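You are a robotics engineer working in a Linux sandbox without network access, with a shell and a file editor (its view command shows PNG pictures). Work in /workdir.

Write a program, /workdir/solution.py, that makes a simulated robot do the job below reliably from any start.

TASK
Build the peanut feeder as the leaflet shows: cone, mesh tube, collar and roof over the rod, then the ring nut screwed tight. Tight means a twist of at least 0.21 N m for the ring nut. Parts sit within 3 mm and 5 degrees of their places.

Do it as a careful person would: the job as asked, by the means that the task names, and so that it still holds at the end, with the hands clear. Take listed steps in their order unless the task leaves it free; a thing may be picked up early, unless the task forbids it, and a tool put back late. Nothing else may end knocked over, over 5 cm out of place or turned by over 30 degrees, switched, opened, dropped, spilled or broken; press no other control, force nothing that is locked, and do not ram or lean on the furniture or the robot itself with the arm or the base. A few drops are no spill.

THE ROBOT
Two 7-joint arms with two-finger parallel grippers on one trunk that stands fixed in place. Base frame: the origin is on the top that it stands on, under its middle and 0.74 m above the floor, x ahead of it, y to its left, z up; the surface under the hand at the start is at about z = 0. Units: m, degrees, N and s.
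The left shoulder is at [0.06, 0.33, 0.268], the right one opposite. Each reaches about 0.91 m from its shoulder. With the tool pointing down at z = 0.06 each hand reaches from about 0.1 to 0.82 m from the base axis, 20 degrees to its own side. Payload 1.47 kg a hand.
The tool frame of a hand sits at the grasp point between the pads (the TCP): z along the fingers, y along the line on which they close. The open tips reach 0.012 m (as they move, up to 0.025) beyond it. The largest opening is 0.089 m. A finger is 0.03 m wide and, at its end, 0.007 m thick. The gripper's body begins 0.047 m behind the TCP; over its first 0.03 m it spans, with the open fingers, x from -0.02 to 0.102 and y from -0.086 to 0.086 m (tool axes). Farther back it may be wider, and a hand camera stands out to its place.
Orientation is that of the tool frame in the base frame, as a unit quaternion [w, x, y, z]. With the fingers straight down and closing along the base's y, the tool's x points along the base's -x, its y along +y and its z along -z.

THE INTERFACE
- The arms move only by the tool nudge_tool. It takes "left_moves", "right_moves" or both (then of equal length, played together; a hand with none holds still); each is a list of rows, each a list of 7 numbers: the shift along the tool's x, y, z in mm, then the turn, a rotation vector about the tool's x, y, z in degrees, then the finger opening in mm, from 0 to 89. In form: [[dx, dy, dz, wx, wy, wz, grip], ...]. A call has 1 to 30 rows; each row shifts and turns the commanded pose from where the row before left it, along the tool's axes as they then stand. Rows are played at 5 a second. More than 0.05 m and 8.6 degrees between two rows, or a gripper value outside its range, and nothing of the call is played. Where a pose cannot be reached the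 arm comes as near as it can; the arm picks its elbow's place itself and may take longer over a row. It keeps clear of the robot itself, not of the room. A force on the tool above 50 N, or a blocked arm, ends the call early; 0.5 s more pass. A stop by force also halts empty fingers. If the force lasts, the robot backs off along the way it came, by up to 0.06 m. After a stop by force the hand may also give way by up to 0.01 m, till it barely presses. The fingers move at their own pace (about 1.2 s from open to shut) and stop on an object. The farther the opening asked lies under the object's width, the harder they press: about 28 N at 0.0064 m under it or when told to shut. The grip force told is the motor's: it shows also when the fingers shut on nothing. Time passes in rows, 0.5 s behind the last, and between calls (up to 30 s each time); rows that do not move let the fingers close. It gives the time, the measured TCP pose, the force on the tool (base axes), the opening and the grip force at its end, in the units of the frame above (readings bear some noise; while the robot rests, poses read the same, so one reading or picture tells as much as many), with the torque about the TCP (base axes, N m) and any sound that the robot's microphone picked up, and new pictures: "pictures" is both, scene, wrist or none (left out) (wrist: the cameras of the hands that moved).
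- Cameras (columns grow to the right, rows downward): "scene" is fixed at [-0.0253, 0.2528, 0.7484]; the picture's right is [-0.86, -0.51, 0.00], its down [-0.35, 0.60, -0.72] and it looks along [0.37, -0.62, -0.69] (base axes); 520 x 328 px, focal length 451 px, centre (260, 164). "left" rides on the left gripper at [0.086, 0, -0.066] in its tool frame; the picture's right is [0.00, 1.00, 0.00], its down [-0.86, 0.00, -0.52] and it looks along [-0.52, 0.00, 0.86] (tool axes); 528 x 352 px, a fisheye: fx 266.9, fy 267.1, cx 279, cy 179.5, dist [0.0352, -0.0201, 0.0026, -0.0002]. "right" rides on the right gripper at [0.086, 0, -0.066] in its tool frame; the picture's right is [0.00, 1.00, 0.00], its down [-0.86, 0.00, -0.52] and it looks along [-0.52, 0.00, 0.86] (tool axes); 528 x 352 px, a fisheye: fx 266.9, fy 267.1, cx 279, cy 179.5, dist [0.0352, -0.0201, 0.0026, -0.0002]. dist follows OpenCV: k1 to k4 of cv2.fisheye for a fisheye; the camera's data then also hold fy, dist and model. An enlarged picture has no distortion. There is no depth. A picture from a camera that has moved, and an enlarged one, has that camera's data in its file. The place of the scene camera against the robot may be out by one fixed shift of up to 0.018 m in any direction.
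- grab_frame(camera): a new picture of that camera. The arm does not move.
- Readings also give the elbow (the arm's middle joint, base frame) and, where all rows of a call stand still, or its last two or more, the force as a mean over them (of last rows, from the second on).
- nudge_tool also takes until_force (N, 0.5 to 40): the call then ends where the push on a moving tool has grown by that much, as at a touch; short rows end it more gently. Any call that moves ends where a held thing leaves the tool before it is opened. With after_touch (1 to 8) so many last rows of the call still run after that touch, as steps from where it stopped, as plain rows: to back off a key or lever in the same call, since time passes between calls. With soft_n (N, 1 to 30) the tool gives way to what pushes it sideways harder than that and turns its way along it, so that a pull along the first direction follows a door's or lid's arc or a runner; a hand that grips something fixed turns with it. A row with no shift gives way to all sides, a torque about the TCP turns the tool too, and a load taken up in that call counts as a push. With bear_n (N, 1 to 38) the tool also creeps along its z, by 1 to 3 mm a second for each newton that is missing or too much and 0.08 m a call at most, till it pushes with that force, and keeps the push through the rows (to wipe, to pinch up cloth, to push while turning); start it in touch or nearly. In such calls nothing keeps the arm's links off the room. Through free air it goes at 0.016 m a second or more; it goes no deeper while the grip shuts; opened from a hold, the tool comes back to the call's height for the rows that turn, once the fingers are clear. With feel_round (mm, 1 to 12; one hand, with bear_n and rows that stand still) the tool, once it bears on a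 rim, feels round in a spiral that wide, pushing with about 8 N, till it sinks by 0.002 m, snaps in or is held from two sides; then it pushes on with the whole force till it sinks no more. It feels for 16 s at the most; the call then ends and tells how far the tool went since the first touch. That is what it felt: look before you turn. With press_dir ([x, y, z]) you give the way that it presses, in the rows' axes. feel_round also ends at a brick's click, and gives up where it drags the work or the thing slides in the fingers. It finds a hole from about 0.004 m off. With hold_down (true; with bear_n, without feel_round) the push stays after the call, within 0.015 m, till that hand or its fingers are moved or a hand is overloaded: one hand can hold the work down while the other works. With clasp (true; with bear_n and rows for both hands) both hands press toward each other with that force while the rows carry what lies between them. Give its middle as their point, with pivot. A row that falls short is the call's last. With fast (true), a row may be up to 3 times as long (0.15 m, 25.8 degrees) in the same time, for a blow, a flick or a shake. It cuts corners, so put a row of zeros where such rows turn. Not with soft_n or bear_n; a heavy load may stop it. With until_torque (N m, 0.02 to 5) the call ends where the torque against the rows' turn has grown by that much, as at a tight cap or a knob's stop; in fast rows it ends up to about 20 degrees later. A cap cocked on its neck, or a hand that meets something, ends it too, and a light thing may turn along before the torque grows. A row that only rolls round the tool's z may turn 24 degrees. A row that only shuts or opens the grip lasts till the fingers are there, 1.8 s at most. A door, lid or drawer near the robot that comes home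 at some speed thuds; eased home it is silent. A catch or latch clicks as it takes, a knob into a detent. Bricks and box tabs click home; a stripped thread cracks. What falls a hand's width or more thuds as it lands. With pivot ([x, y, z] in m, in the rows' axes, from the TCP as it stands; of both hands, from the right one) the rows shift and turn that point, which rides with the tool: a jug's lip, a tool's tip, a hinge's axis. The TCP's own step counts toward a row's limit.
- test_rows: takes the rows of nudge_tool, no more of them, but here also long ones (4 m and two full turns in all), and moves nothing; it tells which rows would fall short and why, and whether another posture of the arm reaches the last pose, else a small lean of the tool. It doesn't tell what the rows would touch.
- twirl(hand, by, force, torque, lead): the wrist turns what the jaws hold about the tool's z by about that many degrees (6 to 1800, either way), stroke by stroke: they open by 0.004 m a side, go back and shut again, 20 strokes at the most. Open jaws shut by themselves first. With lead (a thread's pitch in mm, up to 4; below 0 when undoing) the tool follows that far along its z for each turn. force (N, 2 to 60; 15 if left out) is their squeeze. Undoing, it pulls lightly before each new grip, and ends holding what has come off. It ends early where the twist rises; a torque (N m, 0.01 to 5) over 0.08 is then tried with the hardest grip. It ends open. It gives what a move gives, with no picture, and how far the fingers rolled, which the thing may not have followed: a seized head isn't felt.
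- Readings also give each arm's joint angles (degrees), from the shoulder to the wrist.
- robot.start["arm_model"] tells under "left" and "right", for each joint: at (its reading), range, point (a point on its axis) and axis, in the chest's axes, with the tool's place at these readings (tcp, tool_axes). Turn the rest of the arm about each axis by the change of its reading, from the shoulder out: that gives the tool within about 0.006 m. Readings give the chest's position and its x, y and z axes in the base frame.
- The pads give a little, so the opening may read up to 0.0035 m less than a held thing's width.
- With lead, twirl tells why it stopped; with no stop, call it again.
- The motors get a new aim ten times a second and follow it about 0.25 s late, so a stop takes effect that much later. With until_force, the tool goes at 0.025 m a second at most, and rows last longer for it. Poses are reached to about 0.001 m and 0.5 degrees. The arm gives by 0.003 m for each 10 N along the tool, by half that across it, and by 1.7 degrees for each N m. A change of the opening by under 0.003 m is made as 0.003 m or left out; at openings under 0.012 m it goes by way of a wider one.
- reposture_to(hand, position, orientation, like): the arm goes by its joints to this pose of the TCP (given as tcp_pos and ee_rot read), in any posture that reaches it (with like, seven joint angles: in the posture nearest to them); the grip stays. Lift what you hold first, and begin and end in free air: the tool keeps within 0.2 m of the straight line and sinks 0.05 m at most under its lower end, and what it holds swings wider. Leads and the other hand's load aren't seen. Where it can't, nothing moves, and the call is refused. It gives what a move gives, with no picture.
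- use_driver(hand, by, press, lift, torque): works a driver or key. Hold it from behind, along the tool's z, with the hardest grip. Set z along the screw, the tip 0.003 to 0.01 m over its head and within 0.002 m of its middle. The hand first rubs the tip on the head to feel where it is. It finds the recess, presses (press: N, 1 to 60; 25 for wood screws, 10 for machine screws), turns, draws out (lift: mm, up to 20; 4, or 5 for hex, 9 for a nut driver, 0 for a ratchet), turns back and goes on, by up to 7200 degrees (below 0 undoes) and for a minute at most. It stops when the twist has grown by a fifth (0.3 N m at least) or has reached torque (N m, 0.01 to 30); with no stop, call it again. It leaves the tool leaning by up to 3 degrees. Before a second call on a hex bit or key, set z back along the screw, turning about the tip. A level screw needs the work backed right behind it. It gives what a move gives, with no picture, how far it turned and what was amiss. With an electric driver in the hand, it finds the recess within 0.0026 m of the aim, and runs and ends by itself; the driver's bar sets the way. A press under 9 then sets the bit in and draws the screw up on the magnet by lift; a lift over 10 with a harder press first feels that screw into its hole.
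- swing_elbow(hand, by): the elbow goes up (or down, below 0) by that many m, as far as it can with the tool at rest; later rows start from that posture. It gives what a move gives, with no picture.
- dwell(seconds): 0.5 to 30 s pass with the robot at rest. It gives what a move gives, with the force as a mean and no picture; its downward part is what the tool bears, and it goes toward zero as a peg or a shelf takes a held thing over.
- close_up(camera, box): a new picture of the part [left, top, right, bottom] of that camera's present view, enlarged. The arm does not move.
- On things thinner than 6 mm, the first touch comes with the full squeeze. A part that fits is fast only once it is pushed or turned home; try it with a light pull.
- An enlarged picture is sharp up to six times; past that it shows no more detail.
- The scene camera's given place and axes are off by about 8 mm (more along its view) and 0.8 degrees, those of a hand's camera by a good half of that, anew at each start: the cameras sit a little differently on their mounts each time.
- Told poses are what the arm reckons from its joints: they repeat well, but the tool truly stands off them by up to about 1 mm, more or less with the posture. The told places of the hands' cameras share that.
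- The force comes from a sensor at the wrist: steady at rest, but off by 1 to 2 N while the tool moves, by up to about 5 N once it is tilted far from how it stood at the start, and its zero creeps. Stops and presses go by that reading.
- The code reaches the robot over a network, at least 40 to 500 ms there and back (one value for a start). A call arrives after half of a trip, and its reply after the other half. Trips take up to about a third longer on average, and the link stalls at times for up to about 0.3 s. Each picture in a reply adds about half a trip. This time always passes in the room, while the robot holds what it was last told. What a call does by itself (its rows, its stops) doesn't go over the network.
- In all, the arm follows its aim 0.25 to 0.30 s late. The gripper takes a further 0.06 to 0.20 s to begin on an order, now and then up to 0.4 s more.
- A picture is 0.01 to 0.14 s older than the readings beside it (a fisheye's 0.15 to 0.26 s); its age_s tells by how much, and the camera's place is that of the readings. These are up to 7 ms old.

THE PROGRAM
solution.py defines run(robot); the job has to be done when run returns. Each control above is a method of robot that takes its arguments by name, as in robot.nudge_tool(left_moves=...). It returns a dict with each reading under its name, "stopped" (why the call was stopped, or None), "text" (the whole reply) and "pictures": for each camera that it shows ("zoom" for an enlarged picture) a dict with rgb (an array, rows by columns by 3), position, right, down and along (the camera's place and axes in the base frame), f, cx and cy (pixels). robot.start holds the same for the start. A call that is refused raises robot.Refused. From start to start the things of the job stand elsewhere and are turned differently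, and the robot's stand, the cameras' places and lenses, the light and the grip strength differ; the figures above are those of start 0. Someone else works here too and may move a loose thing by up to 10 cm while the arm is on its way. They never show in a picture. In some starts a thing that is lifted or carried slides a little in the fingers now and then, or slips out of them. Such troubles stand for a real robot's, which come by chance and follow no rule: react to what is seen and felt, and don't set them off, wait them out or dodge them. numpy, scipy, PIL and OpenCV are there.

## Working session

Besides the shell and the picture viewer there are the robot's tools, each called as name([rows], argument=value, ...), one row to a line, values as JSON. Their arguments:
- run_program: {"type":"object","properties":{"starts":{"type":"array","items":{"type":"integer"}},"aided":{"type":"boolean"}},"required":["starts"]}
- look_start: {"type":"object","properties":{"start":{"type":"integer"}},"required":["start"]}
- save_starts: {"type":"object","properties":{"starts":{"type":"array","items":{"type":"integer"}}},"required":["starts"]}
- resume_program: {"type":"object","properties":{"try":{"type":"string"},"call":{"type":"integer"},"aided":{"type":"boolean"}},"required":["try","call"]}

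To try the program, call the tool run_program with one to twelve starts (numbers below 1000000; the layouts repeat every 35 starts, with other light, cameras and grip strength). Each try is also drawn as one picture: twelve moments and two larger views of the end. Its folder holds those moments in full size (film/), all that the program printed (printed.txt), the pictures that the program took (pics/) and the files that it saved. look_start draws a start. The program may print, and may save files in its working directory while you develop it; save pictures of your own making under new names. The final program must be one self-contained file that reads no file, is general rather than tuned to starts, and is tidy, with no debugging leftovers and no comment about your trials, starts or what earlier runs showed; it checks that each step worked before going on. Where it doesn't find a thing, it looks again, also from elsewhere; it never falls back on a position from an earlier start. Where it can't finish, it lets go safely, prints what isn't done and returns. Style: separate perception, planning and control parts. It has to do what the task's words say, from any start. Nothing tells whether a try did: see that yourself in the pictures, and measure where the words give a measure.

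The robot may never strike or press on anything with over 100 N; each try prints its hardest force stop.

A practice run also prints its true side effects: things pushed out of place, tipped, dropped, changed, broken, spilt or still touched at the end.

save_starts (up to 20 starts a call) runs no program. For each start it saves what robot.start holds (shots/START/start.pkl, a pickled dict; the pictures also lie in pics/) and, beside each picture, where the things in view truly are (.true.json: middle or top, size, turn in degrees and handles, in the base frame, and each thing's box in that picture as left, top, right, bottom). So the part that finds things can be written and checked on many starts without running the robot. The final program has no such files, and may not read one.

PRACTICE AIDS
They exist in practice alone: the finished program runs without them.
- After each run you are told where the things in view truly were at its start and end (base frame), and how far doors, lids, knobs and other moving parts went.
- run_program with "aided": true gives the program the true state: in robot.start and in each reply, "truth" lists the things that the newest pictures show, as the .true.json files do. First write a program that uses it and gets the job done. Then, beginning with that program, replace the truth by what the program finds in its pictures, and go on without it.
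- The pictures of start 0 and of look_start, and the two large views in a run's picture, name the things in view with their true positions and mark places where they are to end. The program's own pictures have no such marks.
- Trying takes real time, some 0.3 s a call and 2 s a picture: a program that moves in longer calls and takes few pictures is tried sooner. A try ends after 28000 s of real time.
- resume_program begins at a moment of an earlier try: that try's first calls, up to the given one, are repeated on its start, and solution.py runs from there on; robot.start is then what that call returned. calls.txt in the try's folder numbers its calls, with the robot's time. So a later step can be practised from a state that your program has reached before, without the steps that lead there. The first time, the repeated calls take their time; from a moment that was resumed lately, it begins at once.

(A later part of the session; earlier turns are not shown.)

```bash
cd /workdir; cat src/90_job.py dev/dbg.py dev/build.sh; cat src/20_camera.py
```

```text
# ----------------------------------------------------------------------------------------------
# The job
# ----------------------------------------------------------------------------------------------

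class Job:
    ATTEMPTS = 8

    def __init__(self, robot):
        self.robot = robot
        self.hand = Hand(robot, "right", ArmModel(robot.start, "right"))
        self.eyes = Eyes(robot, self.hand)
        self.room = Room(right_edge([self.eyes.first]), 0.6, [Leaflet(Frame(np.array([0.41, 0, 0])), 2.0)])
        self.scout = Scout(self.eyes, self.room)
        self.mover = Mover(self.hand, Planner(self.hand.arm, self.room), self.scout)
        self.last_seen, self.failures = {}, 0

    def azimuth(self, point):
        return bearing(point - self.hand.arm.foot)

    def park_left_arm(self):
        left = Hand(self.robot, "left", ArmModel(self.robot.start, "left"))
        left.follow(left.steps([raised(left.pose, max(LEFT_PARKED[2] - 0.03 - left.pose[2], 0)), LEFT_PARKED]))

    def survey(self):
        """Look over the table for its bounds, the leaflets and the parts, and correct the camera's mount."""
        self.hand.asked_opening = IDLE_OPENING
        wall, pictures = self.room.right_wall, []
        for x, y, yaw in ((0.26, wall + 0.13, -90), (0.4, wall / 2 + 0.03, 0), (0.28, 0.0, 90)):
            self.mover.view(np.array([x, y, 0]), yaw, -31, 0.47, above_axis=5)
            pictures.append(self.scout.look())
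        self.map_room(pictures)
        self.persist(self.calibrate, "measure the dish")
        for picture in pictures:
            picture.camera = picture.told @ self.eyes.mount
        self.map_room(pictures)

    def map_room(self, pictures):
        room = self.room
        room.bare = bare_table(pictures)
        room.right_wall, room.front_wall = right_edge(pictures) or room.right_wall, front_edge(room.bare)
        room.leaflets = find_leaflets(pictures, room.front_wall)

    def calibrate(self):
        self.find(DISH)
        close_ups, places = [], []
        for side, lean in ((90, -30), (0, 0), (-90, 25)):
            self.mover.view_feeder(self.azimuth(self.room.places[DISH].p) + side, lean)
            if not self.scout.confirm(DISH, self.room.places[DISH], 0.014):
                raise Lost(DISH, self.room.places.pop(DISH))
            close_ups.append(self.scout.close_ups[DISH])
            places.append(self.room.places[DISH].p)
        if not self.scout.calibrate(close_ups, places):
            raise Trouble("the views of the dish do not agree")

    def find(self, shape):
        """Look for a thing where it last was and then all over the table, unless its place is known."""
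        points = [np.array([x, y, 0]) for x in (0.18, 0.42) for y in np.linspace(self.room.right_wall + 0.12, 0.08, 4)]
        if shape in self.last_seen:
            last = self.last_seen[shape] * [1, 1, 0]
            points = [last] + sorted(points, key=lambda point: np.linalg.norm(point - last))
        for side, point in itertools.product((0, 80), points):
            if shape in self.room.places:
                return
            try:
                self.mover.view(point, self.azimuth(point) + side, -15, 0.38)
                self.scout.look(tilts=None)
            except NoWay:
                continue
        if shape not in self.room.places:
            raise GiveUp(f"the {shape.name} is nowhere to be seen")

    def persist(self, step, purpose):
        """Repeat a step till it reports no trouble."""
        for self.failures in range(self.ATTEMPTS):
            try:
                return step()
            except Trouble as trouble:
                print(f"Trying again to {purpose}: {trouble}.")
                if isinstance(trouble, Lost):
                    self.last_seen[trouble.shape] = trouble.place.p
        raise GiveUp(f"could not {purpose}")

    def fetch(self, part):
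        """Get a part into the hand, in a grip with which it can go over the rod."""
        for _ in range(3):
            self.find(part)
            grip = self.mover.pick(part)
            if not grip.endwise and threadings(self.mover.planner, self.hand.held)[1].min() < DETOUR:
                return
            self.mover.lay_aside()
        raise Trouble(f"no grip on the {part.name} reaches the rod")

    def inspect(self, part, height):
        """Look at a part on the feeder; returns its place if it sits right."""
        self.find(DISH)
        self.mover.view_feeder(self.hand.pose[3], 10 if part is NUT else -5)
        place = self.scout.measure_on_feeder(part, height)
        if place is None:
            raise Lost(part, self.room.places[DISH])
        x, y, z = self.room.places[DISH].inner(place.p)
        if np.hypot(x, y) > 0.003 or not -0.006 < z - height < 0.004 or place.tilt > 5:
            self.room.places[part] = place
            raise Trouble(f"the {part.name} sits askew")
        return place

    def add(self, part):
        """Put a part on the feeder and see that it sits right."""
        self.find(DISH)
        if self.hand.held and self.failures % 2 == 0:
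            self.mover.lay_aside()
        if not self.hand.held:
            self.fetch(part)
        try:
            self.mover.thread()
        except Slipped as slip:
            if DISH not in self.room.places or np.linalg.norm((slip.place.p - self.room.places[DISH].p)[:2]) > 0.02:
                raise
        self.room.stack.append((part, part.seat))
        try:
            self.inspect(part, part.seat)
        except Trouble:
            self.room.stack.pop()
            raise

    def tighten(self):
        """Screw the nut down and see that it has gone all the way; returns the twist reached."""
        ring = self.inspect(NUT, NUT.seat - THREAD_LENGTH / 2)
        twist = self.mover.screw(ring)
        self.inspect(NUT, NUT.seat - THREAD_LENGTH)
        return twist

    def work(self, to_do):
        self.park_left_arm()
        self.survey()
        for part in PARTS:
            self.find(part)
        for part in PARTS:
            self.persist(lambda: self.add(part), to_do[0])
            to_do.pop(0)
        twist = self.persist(self.tighten, to_do[0])
        to_do.pop(0)
        print(f"The feeder is built; the nut was tightened with {twist:.2f} N m.")

    def leave(self):
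        """Put down whatever is held and take the hand clear."""
        try:
            if self.hand.held:
                self.mover.lay_aside()
            self.mover.rise()
            self.hand.line(raised(self.hand.pose, 0.05))
        except (Trouble, self.robot.Refused) as trouble:
            print(f"The hand could not leave as planned: {trouble}.")


def run(robot):
    job = Job(robot)
    to_do = [f"put on the {part.name}" for part in PARTS] + ["tighten the nut"]
    try:
        job.work(to_do)
    except (GiveUp, Trouble, robot.Refused) as reason:
        print(f"Stopped: {reason}. Not done: {', '.join(to_do)}.")
    job.leave()


# ---------------- dev wrapper: logs calls, fits and plans to files
import pickle, time, os, traceback, sys
np.set_printoptions(precision=4,suppress=True,linewidth=200)
_NAMES={'feeder dish':DISH,'feeder cone':CONE,'mesh tube':TUBE,'tube collar':COLLAR,'feeder roof':ROOF,'ring nut':NUT}
_L=dict(log=[],txt=[],truth={},fits=[],t0=time.process_time())
def _say(*a): _L['txt'].append('[%d] '%(len(_L['log'])-1)+' '.join(str(x) for x in a))
def _mm(v): return np.round(1000*np.array(v),1).tolist()
class _Logged:
    def __init__(s,robot): s._r=robot; s.start=robot.start; s.Refused=robot.Refused; _L['log'].append(('start',{},robot.start))
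    def __getattr__(s,name):
        def call(**kw):
            r=getattr(s._r,name)(**kw); _L['log'].append((name,kw,r))
            if r.get('truth'): _L['truth']={_NAMES[t['name']]:t for t in r['truth'] if t['name'] in _NAMES}
            if 'right_tcp_pos' in r and name not in('grab_frame','close_up'):
                f=sys._getframe(1); who=[]
                while f and len(who)<3:
                    if f.f_code.co_name not in('send','follow','line','w','call'): who.append(f.f_code.co_name)
                    f=f.f_back
                rows=kw.get('right_moves') or kw.get('left_moves') or []
                snd=[l[:80] for l in r['text'].split('\n') if 'sound' in l.lower() or 'heard' in l.lower()]
                _say('  ',name[:5],'<'.join(who),len(rows),{k:v for k,v in kw.items() if k in('until_force','bear_n','until_torque','feel_round')} or '','t',r['time'],'p',_mm(r['right_tcp_pos']),'F',r['right_contact_force'],'Tz',r['right_ft_torque'][2],'w',_mm(r['right_grip_width']),(r['stopped'] or '')[:150],snd or '')
            return r
        return call
def _terr(shape,place):
    t=_L['truth'].get(shape)
    if not t: return ''
    c=place.outer((0.079 if shape is DISH else .0195 if shape is NUT else shape.height/2)*UP)
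    return 'err %s tilt %.1f/%s'%(_mm(c-t['centre']),place.tilt,t['tilt'])+(' yaw %.0f/%s'%(bearing(place.R[:,0]),t['yaw']) if shape is NUT else '')
def _wrap(cls,name,after):
    f=getattr(cls,name)
    def w(s,*a,**k):
        r=f(s,*a,**k); after(s,r,*a,**k); return r
    setattr(cls,name,w)
_f0=Eyes.fit
def _fit(s,things,pictures,reach,obstacles=(),shifts=()):
    who=sys._getframe(1).f_code.co_name; F=lambda f:(f.p.copy(),f.R.copy())
    rec=dict(idx=len(_L['log'])-1,who=who,things=[([(a.name,h) for a,h in t.layers],F(t.place),t.doubt,t.axes,t.measured and [m.name for m in t.measured]) for t in things],
      pics=[(p._idx,np.packbits(p.free>.5)) for p in pictures],reach=reach,obs=[(a.name,F(f)) for a,f in obstacles],mount=F(s.mount),cert=s.certainty,wood=s.wood)
    rec["shifts"]=shifts; r=_f0(s,things,pictures,reach,obstacles,shifts); rec['out']=[(F(t.place),t.match) for t in things]; _L['fits'].append(rec)
    for t in things if who not in('<lambda>',) else ():
        sh,pl=t.bodies()[0]; _say('fit',who,sh.name,_mm(pl.p),'match %.2f'%t.match,_terr(sh,pl))
    if who=='calibrate' and len(pictures)>1: _say('mount',_mm(r.new_mount.p),Rotation.from_matrix(r.new_mount.R).as_rotvec(degrees=True).round(2),'sd',(np.sqrt(np.diag(np.linalg.inv(r.new_certainty)))*np.repeat([1000,57.3],3)).round(2))
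    return r
Eyes.fit=_fit
_wrap(Eyes,'develop',lambda s,r,*a:setattr(r,'_idx',len(_L['log'])-1))
def _route(s,r,q,start,stretches,costs,load,touching=()):
    sw,c,n=r; q2,sl=s.play(sw[-1] if len(sw) else q,np.vstack([start,c])[None],load); _L['q']=q2[0]
    _say('route to',(c[-1]*[1000,1000,1000,1,1]).round().tolist(),'cost %.1f min %.1f slack %.0f'%(costs[n],costs.min(),1000*sl[0]),'SWING' if len(sw) else '','cpu %.0f'%(time.process_time()-_L['t0']))
_wrap(Planner,'route',_route)
_wrap(Mover,'travel',lambda s,r,*a,**k:_say('arrived; joint miss %.0f'%np.degrees(np.abs(s.hand.q-_L['q']).max()),np.degrees(s.hand.q).round()))
_wrap(Job,'map_room',lambda s,r,*a:_say('room',round(s.room.right_wall,3),round(s.room.front_wall,3),[(l.foot.p[:2].round(3).tolist(),round(bearing(l.foot.R[:,0]))) for l in s.room.leaflets]))
_print=print
def print(*a): _say('PRINT',*a); _print(*a)
_run=run
def run(robot):
    try: _run(_Logged(robot))
    except Exception: _say(traceback.format_exc()); _print(traceback.format_exc()[-400:])
    finally:
        _say('cpu %.0f'%(time.process_time()-_L['t0']))
        pickle.dump(_L['log'],open('log.pkl','wb')); pickle.dump(_L['fits'],open('fits.pkl','wb')); open('dbg.txt','w').write('\n'.join(_L['txt'])+'\n')
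#!/bin/bash
# build.sh [final|extra.py]
cd /workdir
if [ "$1" = final ]; then cat src/*.py > solution.py; else cat src/*.py dev/dbg.py $1 > solution.py; fi
python3 -c "import solution"; python3 -m pyflakes solution.py 2>/dev/null | head


# ----------------------------------------------------------------------------------------------
# Perception: pictures and colours
# ----------------------------------------------------------------------------------------------

class Lens:
    """Pinhole or fisheye projection between camera axes and pixels."""

    def __init__(self, data):
        self.f = np.array([data["f"], data.get("fy", data["f"])])
        self.c = np.array([data["cx"], data["cy"]])
        self.k = np.array(data["dist"]) if data.get("model") == "fisheye" else None
        self.size = np.array(data["rgb"].shape[1::-1])

    def project(self, q):
        if self.k is None:
            return q[..., :2] / np.maximum(q[..., 2:], 1e-4) * self.f + self.c
        r = np.hypot(q[..., 0], q[..., 1]) + 1e-12
        t = np.arctan2(r, q[..., 2])
        d = t * np.polyval([*self.k[::-1], 1.0], np.minimum(t, 1.5) ** 2)
        return q[..., :2] * (d / r)[..., None] * self.f + self.c

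    def shows(self, uv, border=2):
        inside = np.all((uv > border) & (uv < self.size - 1 - border), axis=-1)
        if self.k is None:
            return inside
        return inside & (np.linalg.norm((uv - self.c) / self.f, axis=-1) < FISHEYE_FIELD)


def log_colours(rgb, blur):
    """Per pixel: red against green, blue against yellow, and brightness, all as logarithms."""
    r, g, b = cv2.split(np.log(cv2.GaussianBlur(rgb.astype(np.float32), (0, 0), blur) + 6))
    return np.dstack([r - g, b - (r + g) / 2, (r + g + b) / 3])


def wood_colour(rgb):
    """The table's colour in a picture that shows a good deal of it."""
    c = log_colours(rgb, 1.0)
    return np.median(c[(c[..., 0] > 0.05) & (c[..., 1] < -0.25) & (c[..., 2] > 3.6)], axis=0)


def likeness(c, material):
    """How much (0 to 1) log colours, taken relative to the table's, look like a material."""
    red, blue, bright = c[..., 0], c[..., 1], c[..., 2]
    if material == "wood":
        return ramp(np.hypot(1.4 * red, blue), 0.2, 0.1) * ramp(bright, -2.0, -1.6)
    if material == "green":
        return ramp(red + 0.3 * blue, -0.1, -0.22) * ramp(blue, 0.1, 0.25)
    if material == "yellow":
        return ramp(blue, -0.3, -0.8)
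    if material == "brass":
        return ramp(blue, -0.1, -0.3) * ramp(red, -0.2, -0.1)
    grey = ramp(blue, 0.05, 0.2) * ramp(red + 0.3 * blue, -0.2, -0.12)
    if material == "steel":
        return grey * ramp(bright, -1.2, -0.8)
    if material == "paper":
        return grey * ramp(bright, -0.9, -0.5)
    return np.maximum(grey * ramp(bright, 0.0, -0.4), ramp(bright, -1.4, -1.9) * ramp(red, -0.45, -0.3))


class Picture:
    """A picture with the camera's told place and the corrected one."""

    def __init__(self, data, mount, wood):
        self.lens = Lens(data)
        axes = np.array([data["right"], data["down"], data["along"]], float).T
        self.told = Frame(np.array(data["position"], float), Rotation.from_matrix(axes).as_matrix())
        self.camera = self.told @ mount
        self.rgb = data["rgb"]
        self.smooth = cv2.GaussianBlur(self.rgb.astype(np.float32), (0, 0), 0.8)
        self.colours = log_colours(self.rgb, 0.8) - wood.astype(np.float32)
        self.free = self.lens.shows(np.moveaxis(np.indices(self.lens.size), 0, -1)).T.astype(np.float32, order="C")
        self.maps = {}

    def project(self, points):
        return self.lens.project(self.camera.inner(points))

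    def pixel_size(self, point):
        return max(np.linalg.norm(self.camera.inner(point)), 0.03) / self.lens.f[0]

    def cover(self, points):
        """Leave out the pixels behind the hull of these points."""
        uv = np.clip(self.project(points), -1e4, 1e4)
        cv2.fillConvexPoly(self.free, cv2.convexHull(np.round(uv).astype(np.int32)), 0.0)

    def material(self, name):
        if name not in self.maps:
            self.maps[name] = likeness(self.colours, name).astype(np.float32)
        return self.maps[name]

    def busy(self, radius):
        """The strength of the edges round each pixel, 0 in plain patches wider than twice the radius."""
        if radius not in self.maps:
            edges = 2 * np.linalg.norm(np.dstack(np.gradient(self.smooth, axis=(0, 1))), axis=-1)
            self.maps[radius] = cv2.morphologyEx(edges, cv2.MORPH_CLOSE, np.ones((2 * radius + 1,) * 2))
        return self.maps[radius]

    @staticmethod
    def sample(image, uv):
        count = uv.size // 2
        block = np.resize(np.clip(uv, -1e4, 1e4).astype(np.float32), (count // 256 + 1, 256, 2))
        values = cv2.remap(image, block, None, cv2.INTER_LINEAR)
        return values.reshape(-1, *image.shape[2:])[:count].reshape(uv.shape[:-1] + image.shape[2:])
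```

```bash
cd /workdir; cat src/30_fit.py src/35_table.py src/40_search.py
```

```text
# ----------------------------------------------------------------------------------------------
# Perception: fitting outlines to pictures
# ----------------------------------------------------------------------------------------------

@dataclass
class Thing:
    """Shapes, each at a height above a common place, whose place a fit may change.

    `doubt` says by how much: three shifts and three turns, about the axes `axes`. After a fit,
    `match` (0 to 1) tells how well every picture bears out the silhouette that it shows best.
    """
    layers: list
    place: Frame
    doubt: tuple
    axes: np.ndarray = field(default_factory=lambda: np.eye(3))
    measured: tuple = None
    match: float = 0.0

    def bodies(self):
        return [(shape, self.place @ Frame(height * UP)) for shape, height in self.layers]


def visible_outline(picture, shape, place, fellows, others):
    """The outline without its hidden points, and how much of the silhouette that the `fellows` leave is in view."""
    points, outward, outer = shape.outline(place.inner(picture.camera.p))
    points, outward = place.outer(points), outward @ place.R.T

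    def uncovered(bodies):
        hidden = [body.hides(frame.inner(picture.camera.p), frame.inner(points)) for body, frame in bodies]
        return ~np.any(hidden + [np.zeros(len(points), bool)], axis=0)

    bare = uncovered(fellows)
    seen = bare & uncovered(others) & (picture.sample(picture.free, picture.project(points)) > 0.99)
    return points[seen], outward[seen], outer[seen], np.sum(seen & outer) / max(np.sum(bare & outer), 1)


def find_edges(picture, material, uv, normals, outer, reach, pixel):
    """The likeliest edges along each normal: their offsets in pixels, and how clear they are (0 to 1).

    An edge is clear if it runs along the outline and has a calm side, unlike a wire of the mesh;
    on the silhouette, the material should also end there.
    """
    span = max(np.ceil(reach / pixel), 3)
    offsets = np.arange(-span, span + 0.1, 0.5)

    def sample(image, across, along=0):
        line = uv[:, None] + (offsets + across)[:, None] * normals[:, None]
        return picture.sample(image, line + along * normals[:, None, ::-1] * [1, -1])

    step = np.linalg.norm(sample(picture.smooth, 1) - sample(picture.smooth, -1), axis=-1)
    crossing = np.linalg.norm(sample(picture.smooth, 0, 1) - sample(picture.smooth, 0, -1), axis=-1)
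    busy, like = picture.busy(int(0.002 / pixel)), picture.material(material)
    noise = np.hypot(1.4 * crossing, 1.2 * np.minimum(sample(busy, -5), sample(busy, 5)))
    contrast = np.sqrt(np.maximum(step ** 2 - noise ** 2, 0)) / (np.linalg.norm(sample(picture.smooth, 0), axis=-1) + 40)
    ends = np.clip(np.maximum(sample(like, -3), sample(like, -1.5)) - 0.8 * sample(like, 3), 0, 1)
    clear = ramp(np.sqrt(contrast), 0.12, 0.36) * np.where(outer[:, None], 0.5 + 0.5 * ends, 0.6)
    clear *= sample(picture.free, -3) * sample(picture.free, 3)
    before, peak, after = step[:, :-2], step[:, 1:-1], step[:, 2:]
    clear = clear[:, 1:-1] * (peak >= before) * (peak > after)
    exact = offsets[1:-1] + 0.25 * (before - after) / np.minimum(before - 2 * peak + after, -1e-9)
    best = np.argsort(-clear, axis=1)[:, :5]
    return np.take_along_axis(exact, best, 1), np.take_along_axis(clear, best, 1)


@dataclass
class Edges:
    """Outline points that move by `slopes @ x` pixels, and the edges that each of them may belong to."""
    slopes: np.ndarray
    offsets: np.ndarray
    clear: np.ndarray
    pixel_sizes: np.ndarray
    prior: np.ndarray

    def pixels(self, tolerance):
        return np.maximum(max(tolerance, 2.5e-4) / self.pixel_sizes, 0.6)

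    def support(self, guesses, tolerance):
        misses = ((guesses @ self.slopes.T)[..., None] - self.offsets) / self.pixels(tolerance)[:, None]
        return self.clear / (1 + misses ** 2 / 2) ** 2

    def worth(self, guesses, tolerance):
        return self.support(guesses, tolerance).max(axis=2).sum(axis=1) - np.sum(guesses @ self.prior * guesses, axis=1)

    def equations(self, guesses, tolerance):
        """Normal equations that draw each point to its best edge."""
        support = self.support(guesses, tolerance)
        weights = 0.2 * support.max(axis=2) / self.pixels(tolerance) ** 2
        aims = self.offsets[np.arange(len(self.offsets)), support.argmax(axis=2)]
        return self.prior + (self.slopes.T * weights[:, None]) @ self.slopes, ((weights * aims) @ self.slopes)[..., None]

    def settle(self, guesses, tolerance):
        """Improve the guesses with a shrinking tolerance, dropping the worse ones on the way."""
        for step, tolerance in enumerate(np.geomspace(tolerance, 2.5e-4, 9)):
            guesses = guesses[np.argsort(-self.support(guesses, tolerance).max(axis=2).sum(axis=1))[:max(120 >> step, 6)]]
            guesses = np.linalg.solve(*self.equations(guesses, tolerance))[..., 0]
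        return guesses


class Fit:
    """Moves things and the camera's mount till their outlines lie on the pictures' edges.

    Unknowns: the mount (6); for each picture the arm's error (3) and a bias of its edges (1);
    for each thing its place (6). Turns are in radians here.
    """

    def __init__(self, things, pictures, mount, certainty, obstacles=()):
        self.things, self.pictures, self.mount, self.obstacles = things, pictures, mount, list(obstacles)
        self.first_places = [thing.place for thing in things]
        doubts = np.concatenate([np.ones(6)] + [[4e-4] * 3 + [0.25]] * len(pictures)
                                + [np.array(thing.doubt) * np.repeat([1, np.pi / 180], 3) + 1e-6 for thing in things])
        self.prior = np.diag(doubts ** -2.0)
        self.prior[:6, :6] = certainty
        self.x = np.zeros(len(doubts))
        self.information, self.score = self.prior, 0.0

    def picture_columns(self, k):
        return slice(6 + 4 * k, 10 + 4 * k)

    def thing_columns(self, k):
        first = 6 + 4 * len(self.pictures) + 6 * k
        return slice(first, first + 6)

    @property
    def new_mount(self):
        return self.mount @ Frame(self.x[:3], turn(np.degrees(self.x[3:6])))

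    @property
    def new_certainty(self):
        return np.linalg.inv(np.linalg.inv(self.information)[:6, :6])

    def apply(self):
        for k, picture in enumerate(self.pictures):
            picture.camera = (picture.told @ self.new_mount).shifted(self.x[self.picture_columns(k)][:3])
        for k, (thing, first) in enumerate(zip(self.things, self.first_places)):
            shift, spin = self.x[self.thing_columns(k)].reshape(2, 3) @ thing.axes.T
            thing.place = Frame(first.p + shift, turn(np.degrees(spin)) @ first.R)

    def sightings(self, reach):
        """For each outline in each picture: linear equations for its points, and the edges near them."""
        bodies = [(k, shape, frame) for k, thing in enumerate(self.things) for shape, frame in thing.bodies()]
        for (j, picture), (k, shape, frame) in itertools.product(enumerate(self.pictures), bodies):
            thing, camera = self.things[k], picture.camera
            if thing.measured and shape not in thing.measured:
                continue
            fellows = [(s, f) for i, s, f in bodies if i == k and f is not frame]
            others = [(s, f) for i, s, f in bodies if i != k] + self.obstacles
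            points, outward, outer, share = visible_outline(picture, shape, frame, fellows, others)
            if len(points) < 10:
                continue
            uv = picture.project(points)
            normals = unit(picture.project(points + 1e-4 * outward) - uv)
            pixel = picture.pixel_size(frame.p)
            offsets, clear = find_edges(picture, shape.material, uv, normals, outer, reach, pixel)
            slope = np.stack([np.sum((picture.project(points + 1e-5 * e) - uv) * normals, axis=1) / 1e-5
                              for e in np.eye(3)], axis=1)
            A = np.zeros((len(points), len(self.x)))
            A[:, :6] = -np.hstack([slope @ camera.R, np.cross(points - camera.p, slope) @ camera.R])
            A[:, self.thing_columns(k)] = np.hstack([slope @ thing.axes, np.cross(points - thing.place.p, slope) @ thing.axes])
            A[:, self.picture_columns(j)][:, :3] = -slope
            offsets = offsets + (A @ self.x)[:, None]
            A[:, self.picture_columns(j)][:, 3] = outer
            yield (A, offsets, clear, np.full(len(points), pixel)), (j, k, share, outer)

    def run(self, reach, shifts=()):
        """Search widely, from many first guesses, and then twice more close to the best.

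        `shifts` tells, where that is known, how to move each picture's camera so that the outlines fit.
        """
        for k, shift in enumerate(shifts):
            self.x[self.picture_columns(k)][:3] = shift
        matches = np.zeros((len(self.pictures), len(self.things)))
        drawn = np.random.default_rng(0).multivariate_normal(self.x, np.linalg.inv(self.prior), 800, method="cholesky")
        for guesses in (drawn, drawn[:0], drawn[:0]):
            self.apply()
            found = list(self.sightings(reach))
            if not found:
                break
            edges = Edges(*map(np.concatenate, zip(*(rows for rows, _ in found))), self.prior)
            guesses = np.vstack([edges.settle(guesses, 0.08 * reach), edges.settle(self.x[None], 0.25 * reach)])
            worth = edges.worth(guesses, 0)
            self.x, self.score = guesses[np.argmax(worth)], worth.max() / len(edges.offsets)
            self.information = edges.equations(self.x[None], 0)[0][0]
            reach = max(reach / 4, 0.0015)
        for rows, (j, k, share, outer) in found:
            A, offsets, clear, pixel_sizes = rows
            support = Edges(A, offsets, ramp(clear, 0, 0.5), pixel_sizes, self.prior).support(self.x, 5e-4).max(axis=1)[outer]
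            matches[j, k] = max(matches[j, k], support.sum() / max(len(support), 20) * ramp(share, 0.1, 0.25))
        for thing, match in zip(self.things, matches.min(axis=0)):
            thing.match = match
        self.apply()
        return self


# ----------------------------------------------------------------------------------------------
# Perception: the table and what stands round it
# ----------------------------------------------------------------------------------------------

CELL = 0.005
GRID_X, GRID_Y = np.arange(-0.1, 0.9, CELL), np.arange(-1.1, 0.5, CELL)
GRID = np.stack(np.broadcast_arrays(GRID_X[:, None], GRID_Y[None], 0.0), axis=-1)


def from_above(pictures, material):
    """Per picture, maps of the table's plane: where it shows the material, and where it shows at all."""
    uvs = [picture.project(GRID) for picture in pictures]
    seen = np.array([picture.sample(picture.free, uv) for picture, uv in zip(pictures, uvs)])
    return seen * np.array([p.sample(p.material(material), uv) for p, uv in zip(pictures, uvs)]), seen


def table_edge(wood, seen, positions, plausible):
    """Where the wood begins along the maps' second axis, or None."""
    amount, share = wood.sum(axis=0) * CELL, wood.sum(axis=0) / (seen.sum(axis=0) + 0.2)
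    before = np.repeat([1 / 6, 0], 6)
    rise = np.correlate(amount, before[::-1] - before, "same") * (1 - np.correlate(share, before, "same")) ** 2
    best = np.argmax(rise * plausible)
    return positions[best - 1:best + 1].mean() if rise[best] > 0.04 else None


def right_edge(pictures):
    wood, seen = (m.max(axis=0)[(GRID_X > 0) & (GRID_X < 0.55)] for m in from_above(pictures, "wood"))
    return table_edge(wood, seen, GRID_Y, (GRID_Y < -0.4) & (GRID_Y > -1.05))


def bare_table(pictures):
    """The map of the largest patch of wood."""
    wood = (from_above(pictures, "wood")[0].max(axis=0) > 0.6).astype(np.uint8)
    _, patches, sizes, _ = cv2.connectedComponentsWithStats(cv2.morphologyEx(wood, cv2.MORPH_OPEN, np.ones((3, 3))))
    return patches == 1 + np.argmax(sizes[1:, cv2.CC_STAT_AREA])


def front_edge(bare):
    return GRID_X[np.flatnonzero(bare.sum(axis=1) * CELL > 0.04)[-1]]


@dataclass
class Leaflet:
    """A standing leaflet: `foot` is the middle of its lower edge, with x pointing into it."""
    foot: Frame
    half_width: float = 0.215
    HEIGHT, SLOPE = 0.27, np.radians(25)

    def distance(self, points):
        x, y, z = np.moveaxis(self.foot.inner(points), -1, 0)
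        gaps = np.stack([z * np.sin(self.SLOPE) - x * np.cos(self.SLOPE), np.abs(y) - self.half_width, z - self.HEIGHT])
        return np.linalg.norm(np.maximum(gaps, 0), axis=0) + np.minimum(gaps.max(axis=0), 0)


def find_leaflets(pictures, front):
    """Leaflets show as a straight edge with wood before it and paper behind it."""
    wood = from_above(pictures, "wood")[0].max(axis=0)
    paper = from_above(pictures, "paper")[0].max(axis=0) * (1 - wood)
    edge = np.roll(wood, 2, axis=0) * np.roll(cv2.dilate(paper, np.ones((3, 1))), -2, axis=0)
    edge *= ramp(np.roll(cv2.blur(wood, (1, 16)), -9, axis=0), 0.5, 0.2)
    edge *= ((GRID_X > 0.3) & (GRID_X < front - 0.04))[:, None]
    turns, reach = np.arange(-16, 17), int(Leaflet.half_width / CELL)
    line = np.zeros((2 * reach + 1, 2 * reach + 1), np.float32)
    line[reach] = 1 / len(line)
    scores, leaflets = [], []
    for angle in turns:
        turned = cv2.warpAffine(line, cv2.getRotationMatrix2D((reach, reach), float(angle), 1), line.shape)
        shown, crossed = (cv2.filter2D(m, -1, turned, borderType=cv2.BORDER_CONSTANT)
                          for m in (edge, np.roll(wood, -4, axis=0)))
        scores.append((shown > 0.2) * (shown - crossed))
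    scores = np.array(scores)
    while scores.max() > 0.15:
        k, i, j = np.unravel_index(scores.argmax(), scores.shape)
        leaflets.append(Leaflet(Frame(GRID[i, j] - [CELL, 0, 0], turn(turns[k] * UP))))
        scores[:, :, np.abs(GRID_Y - GRID_Y[j]) < 1.8 * Leaflet.half_width] = 0
    return leaflets


# ----------------------------------------------------------------------------------------------
# Perception: spotting parts on the table
# ----------------------------------------------------------------------------------------------

def shares(picture, points, materials):
    """For each row of points: the share that is in view, and the shares of those that show each material."""
    uv = picture.project(points)
    seen = picture.sample(picture.free, uv)
    return [seen.mean(axis=1)] + [(seen * picture.sample(picture.material(name), uv)).sum(axis=1) / (seen.sum(axis=1) + 1e-6)
                                  for name in materials]


def spot(picture, layers, spots, tilts):
    """Scored places for a thing above the `spots`, best first: it has its colour, and wood round it."""
    shape = layers[0][0]
    inside = np.vstack([layer.skin(-0.003, 12) + height * UP for layer, height in layers if layer is not ROD])
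    directions = circle(1.0, UP, 24) + np.resize([0.02, -0.02], 24)[:, None] * UP
    found = []
    for tilt in tilts:
        core = shape.lying(tilt, 0).outer(inside)
        skin = shape.lying(tilt, 0).outer(shape.skin())
        halo = skin[np.argmax(directions @ skin.T, axis=1)] + 0.007 * directions
        likely = spots[shares(picture, spots[:, None] + core[::5], [shape.material])[1] > 0.1]
        for yaw in range(0, 360, 15) if tilt % 180 or shape is NUT else [0]:
            R = turn(yaw * UP)
            seen, wood, own = shares(picture, likely[:, None] + core @ R.T, ["wood", shape.material])
            seen_round, wood_round = shares(picture, likely[:, None] + halo @ R.T, ["wood"])
            score = (1 - wood) * ramp(own, 0.05, 0.25 if shape is DISH else 0.7) * wood_round
            score *= ramp(np.minimum(seen, seen_round), 0.2, 0.75)
            found.append(np.column_stack([score, likely, np.tile([tilt, yaw], (len(likely), 1))]))
    found = np.vstack(found)
    while len(found):
        score, *middle, tilt, yaw = found[np.argmax(found[:, 0])]
        yield score, shape.lying(tilt, yaw).shifted(middle)
        found = found[np.linalg.norm(found[:, 1:4] - middle, axis=1) > shape.reach]


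def best_turned(picture, shape, place):
    """The place turned about its axis, and shifted a little, so that the shape covers most of its colour."""
    places = [place @ Frame(np.array([x, y, 0]), turn(yaw * UP))
              for yaw in range(0, 180, 10) for x, y in itertools.product((-0.002, 0, 0.002), repeat=2)]
    points = np.array([p.outer(shape.skin(-0.0015)) for p in places])
    return places[np.argmax(shares(picture, points, [shape.material])[1])]
```

```bash
cd /workdir; cat dev/src_v2/60_grips.py; cat dev/ed.py; cat dev/t_plan.py; cat dev/lay.py; ls dev; ls runs 2>/dev/null | tail -3; ls
```

```text
# ----------------------------------------------------------------------------------------------
# Planning: how to take a part and bring it to the rod
# ----------------------------------------------------------------------------------------------

YAWS = np.arange(-180.0, 180.0, 15.0)
PAD_HALF_WIDTH = 0.015
RELEASE = 0.016
CLEAR_OF_RING = 0.04
STROKE = 90.0
DETOUR = 12.0


@dataclass
class Grip:
    """A way to take a part: the hand's yaw against the part's x axis, and its lean.

    An `endwise` grip takes the lying nut by its two ends; it only serves to move it elsewhere.
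    """
    part: Part
    twist: float
    lean: float
    endwise: bool = False

    @property
    def width(self):
        return self.part.height if self.endwise else self.part.width

    @property
    def opening(self):
        return self.width + (0.013 if self.part is NUT else 0.02)

    def pose(self, place):
        """Where the shut fingers hold the part, their low corners just clear of what is under them."""
        part, sine, cosine = self.part, abs(np.sin(np.radians(self.lean))), np.cos(np.radians(self.lean))
        contact = place.outer(part.hold * UP)
        if self.endwise:
            contact = place.outer(part.middle) * [1, 1, 0] + 0.003 * UP
        if place.tilt < 45 and part is not NUT:
            insets = np.linspace(PAD_HALF_WIDTH, 0.003, 13)
            corners = np.column_stack([insets * cosine, np.full(13, part.width / 2 + 0.001), part.hold - insets * sine])
            depth, inset = 0.0, insets[np.argmax(part.distance(corners) > 0.0009)]
        else:
            overlap = min(contact[2] - 0.0005, 0.014)
            depth = 0.68 * overlap
            inset = min(PAD_HALF_WIDTH, (overlap - depth * cosine) / (sine + 1e-6))
        on_pad = [np.sign(self.lean) * (PAD_HALF_WIDTH - inset), 0, finger_reach(self.width) - depth]
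        return pose_with(on_pad, contact, bearing(place.R[:, 0]) + self.twist, self.lean)

    def load(self, place):
        return Load(self.opening, self.part, tool_frame(self.pose(place)).inverse() @ place)


def possible_grips(part, place):
    """Families of grips; in each the part sits alike in the hand."""
    if place.tilt < 45 and part is not NUT:
        return [[Grip(part, twist, lean) for twist in YAWS] for lean in (-30, -15, 0, 10, 20, 28, 35, 42, 50)]
    families = [[Grip(part, twist, lean)] for twist in (-90, 90) for lean in (-45, -35, -25, -15, -8, 0, 8, 15, 25, 35, 45)]
    if part is NUT and place.tilt > 45:
        families += [[Grip(part, twist, lean, True)] for twist in (0, 180) for lean in (-45, -30, -15, 0, 15, 30, 45)]
    return families


def approaches(planner, poses, load):
    """Stretches that come from above everything, along the fingers, to the poses."""
    back = [(planner.passing_height(load, pose[4]) - pose[2]) / np.cos(np.radians(pose[4])) for pose in poses]
    return np.stack([drawn_back(poses, np.maximum(back, 0.06)), poses], axis=1)


def descents(planner, load, at, yaws, lean):
    """Stretches that bring the held part's foot straight down to a point."""
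    poses = pose_with(load.seat.p, at, yaws, lean)
    return np.stack([raised(poses, np.maximum(planner.passing_height(load, lean) - poses[:, 2], 0.025)), poses], axis=1)


def threadings(planner, load):
    """Stretches that bring the held part upright down the rod to its seat, and their costs."""
    seat = planner.room.places[DISH].outer(load.shape.seat * UP)
    stretches = descents(planner, load, seat, YAWS, load.upright_lean)
    opened = Load(load.shape.width + RELEASE, load.shape, load.seat)
    return stretches, planner.rate(stretches, opened, [DISH])


def grip_choices(planner, part):
    """Grips on a part with their approaches and costs; those that do not reach the rod cost `DETOUR` more."""
    place, choices = planner.room.places[part], []
    for family in possible_grips(part, place):
        load = family[0].load(place)
        stretches = approaches(planner, np.array([grip.pose(place) for grip in family]), Load(load.opening))
        costs = planner.rate(stretches, Load(load.opening), [part])
        onward = DETOUR
        if costs.min() < BLOCKED and not family[0].endwise:
            onward = min(threadings(planner, load)[1].min(), DETOUR)
        if place.tilt < 45:
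            costs += abs(family[0].lean - part.lean) / 12
        else:
            costs += abs(abs(family[0].lean) - part.lean) / 10 + 2 * (load.upright_lean > 0) + 2 * family[0].endwise
        choices += zip(family, stretches, costs + onward)
    grips, stretches, costs = zip(*choices)
    return grips, np.array(stretches), np.array(costs)


def layings(planner, load, lean):
    """Stretches that set the held part down in a clearing, turned so that it is easy to take again."""
    rest = Frame(np.zeros(3), tool_axes(0.0, lean) @ load.seat.R)
    foot = -(rest.R @ load.shape.middle) * [1, 1, 0] - (load.shape.skin() @ rest.R[2]).min() * UP
    stretches, costs = [], []
    for rank, clearing in enumerate(planner.room.clearings(planner.arm.foot)):
        stretches.append(descents(planner, load, clearing + np.array([turn(yaw * UP) @ foot for yaw in YAWS]), YAWS, lean))
        astray = wrap(bearing(rest.R[:, 2]) + YAWS - bearing(clearing - planner.arm.foot))
        costs.append(0.3 * rank + (rest.tilt > 45) * np.abs(astray) / 30)
    stretches = np.concatenate(stretches)
    return stretches, np.concatenate(costs) + planner.rate(stretches, load)


def screwing_pose(feeder, yaw, foot_height):
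    """The hand above the nut, its fingertips just clear of the nut's body."""
    return pose_with([0, 0, finger_reach(0.005)], feeder.outer((foot_height + NUT.profile[-1, 1] + 0.002) * UP), yaw, 0.0)


def strokes(planner):
    """Stretches that come down over the nut and turn through one stroke, and their costs."""
    poses = screwing_pose(planner.room.places[DISH], YAWS, NUT.seat)
    stretches = np.stack([raised(poses, 0.06), poses, poses - [0, 0, 0, STROKE, 0]], axis=1)
    return stretches, planner.rate(stretches, Load(CLEAR_OF_RING), [DISH])


def viewpoints(planner, camera, load, point, yaw, lean, distance, above_axis):
    """Poses that show a point `above_axis` degrees up in the picture; they cost more the less they are as wished."""
    turns, leans, nearer = np.array(list(itertools.product(
        range(-180, 180, 20), (0, -12, 12, -25, 25, -45), (0, 0.06, -0.05, -0.1)))).T
    ray = turn([above_axis, 0, 0])[:, 2]
    poses = pose_with(camera.outer(np.outer(distance - nearer, ray)), point, yaw + turns, lean + leans)
    high = poses[:, 2] > [planner.passing_height(load, angle) for angle in poses[:, 4]]
    costs = np.abs(turns) / 50 + np.abs(leans) / 15 + np.abs(nearer) * 8 + 3 * ramp(planner.arm.polar(poses)[:, 0], 0.18, 0.05)
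    return poses[high, None], costs[high] + planner.rate(poses[high, None], load)
def sub(f,a,b):
    f='/workdir/src/'+f if not f.startswith(('/','src','dev')) else f
    s=open(f).read(); assert s.count(a)==1,(f,a,s.count(a)); open(f,'w').write(s.replace(a,b))
exec(open('/workdir/dev/z10.py').read().split('if __name__')[0]); from lay import layout
def true_room(s):
    T=layout(s); st=pickle.load(open(f'/workdir/shots/{s}/start.pkl','rb')); rb=Rb(); rb.start=st
    A=ArmModel(st,'right'); h=Hand(rb,'right',A); room=Room(right_edge([Eyes(rb,h).first]),.7)
    for n,t in T.items():
        if n in NAMES: room.places[NAMES[n]]=true_place(NAMES[n],t)
        elif 'leaflet' in n:
            R=turn([0,0,t['yaw']+90]); room.leaflets.append(Leaflet(Frame(np.array(t['centre'])*[1,1,0]-R[:,0]*.0965,R)))
    room.front_wall=max([l.foot.p[0] for l in room.leaflets],default=.5)+.205
    return A,h,room
def one(s):
    A,h,room=true_room(s); pl=Planner(A,room); o='%2d r%.2f'%(s,np.linalg.norm(room.places[DISH].p-A.foot))
    for part in PARTS:
        g,S,c=grip_choices(pl,part); i=c.argmin(); load=g[i].load(room.places[part]); r=np.linalg.norm((room.places[part].p-A.foot)[:2])
        room.places.pop(part); t=threadings(pl,load)[1].min()
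        o+=' | %s %.2f L%d%s %.1f/%.1f'%(part.name[:2],r,g[i].lean,'e' if g[i].endwise else ('(%d)'%load.upright_lean if part is NUT else ''),c[i],t); room.stack.append((part,part.seat))
    P=pose_with([0,0,.0245],room.places[DISH].outer(.166*UP),YAWS,0.); S=np.stack([P,P-[0,0,0,180,0]],1)
    return o+' | scr %.1f'%strokes(pl)[1].min()
if len(sys.argv)>1 and sys.argv[1]=='all':
    import multiprocessing as mp; t=time.time()
    for o in mp.Pool(2).map(one,[int(a) for a in sys.argv[2:]] or range(35)): print(o)
    print(time.time()-t)
import json,pickle,numpy as np
def layout(s):
    T={}
    for c in ['scene','left','right']:
        for t in json.load(open(f'/workdir/shots/{s}/pics/000_{c}.true.json'))['things']:
            T.setdefault(t['name'],t)
    return T
a.png
b.png
base.py
bench.py
build.sh
caps.py
carve.py
dbg.py
dimfit.py
dims0.py
dims1.py
dims2.py
dims3.py
e1.py
e10.py
e11.py
e12.py
e13.py
e2.py
e3.py
e4.py
e5.py
e6.py
e7.py
e8.py
e9.py
ed.py
ev.py
fake.py
kin.py
lay.py
lib.py
log.py
low.py
m0.png
m12.png
m24.png
mk.py
mk.sh
mont.py
rect.py
replay.py
sh.sh
slips.py
src_v1
src_v2
sum.py
sv.py
t1.py
t2.py
t3.py
t4.py
t_arm.py
t_cal.py
t_dim.py
t_held.py
t_lay.py
t_left.py
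t_map.py
t_plan.py
t_res.py
t_show.py
t_spot.py
t_tube.py
t_wall.py
tab.py
vf.py
x.py
x1.py
z10.py
023_start7
023_start8
023_start9
dev
pics
runs
shots
solution.py
src
start0
```

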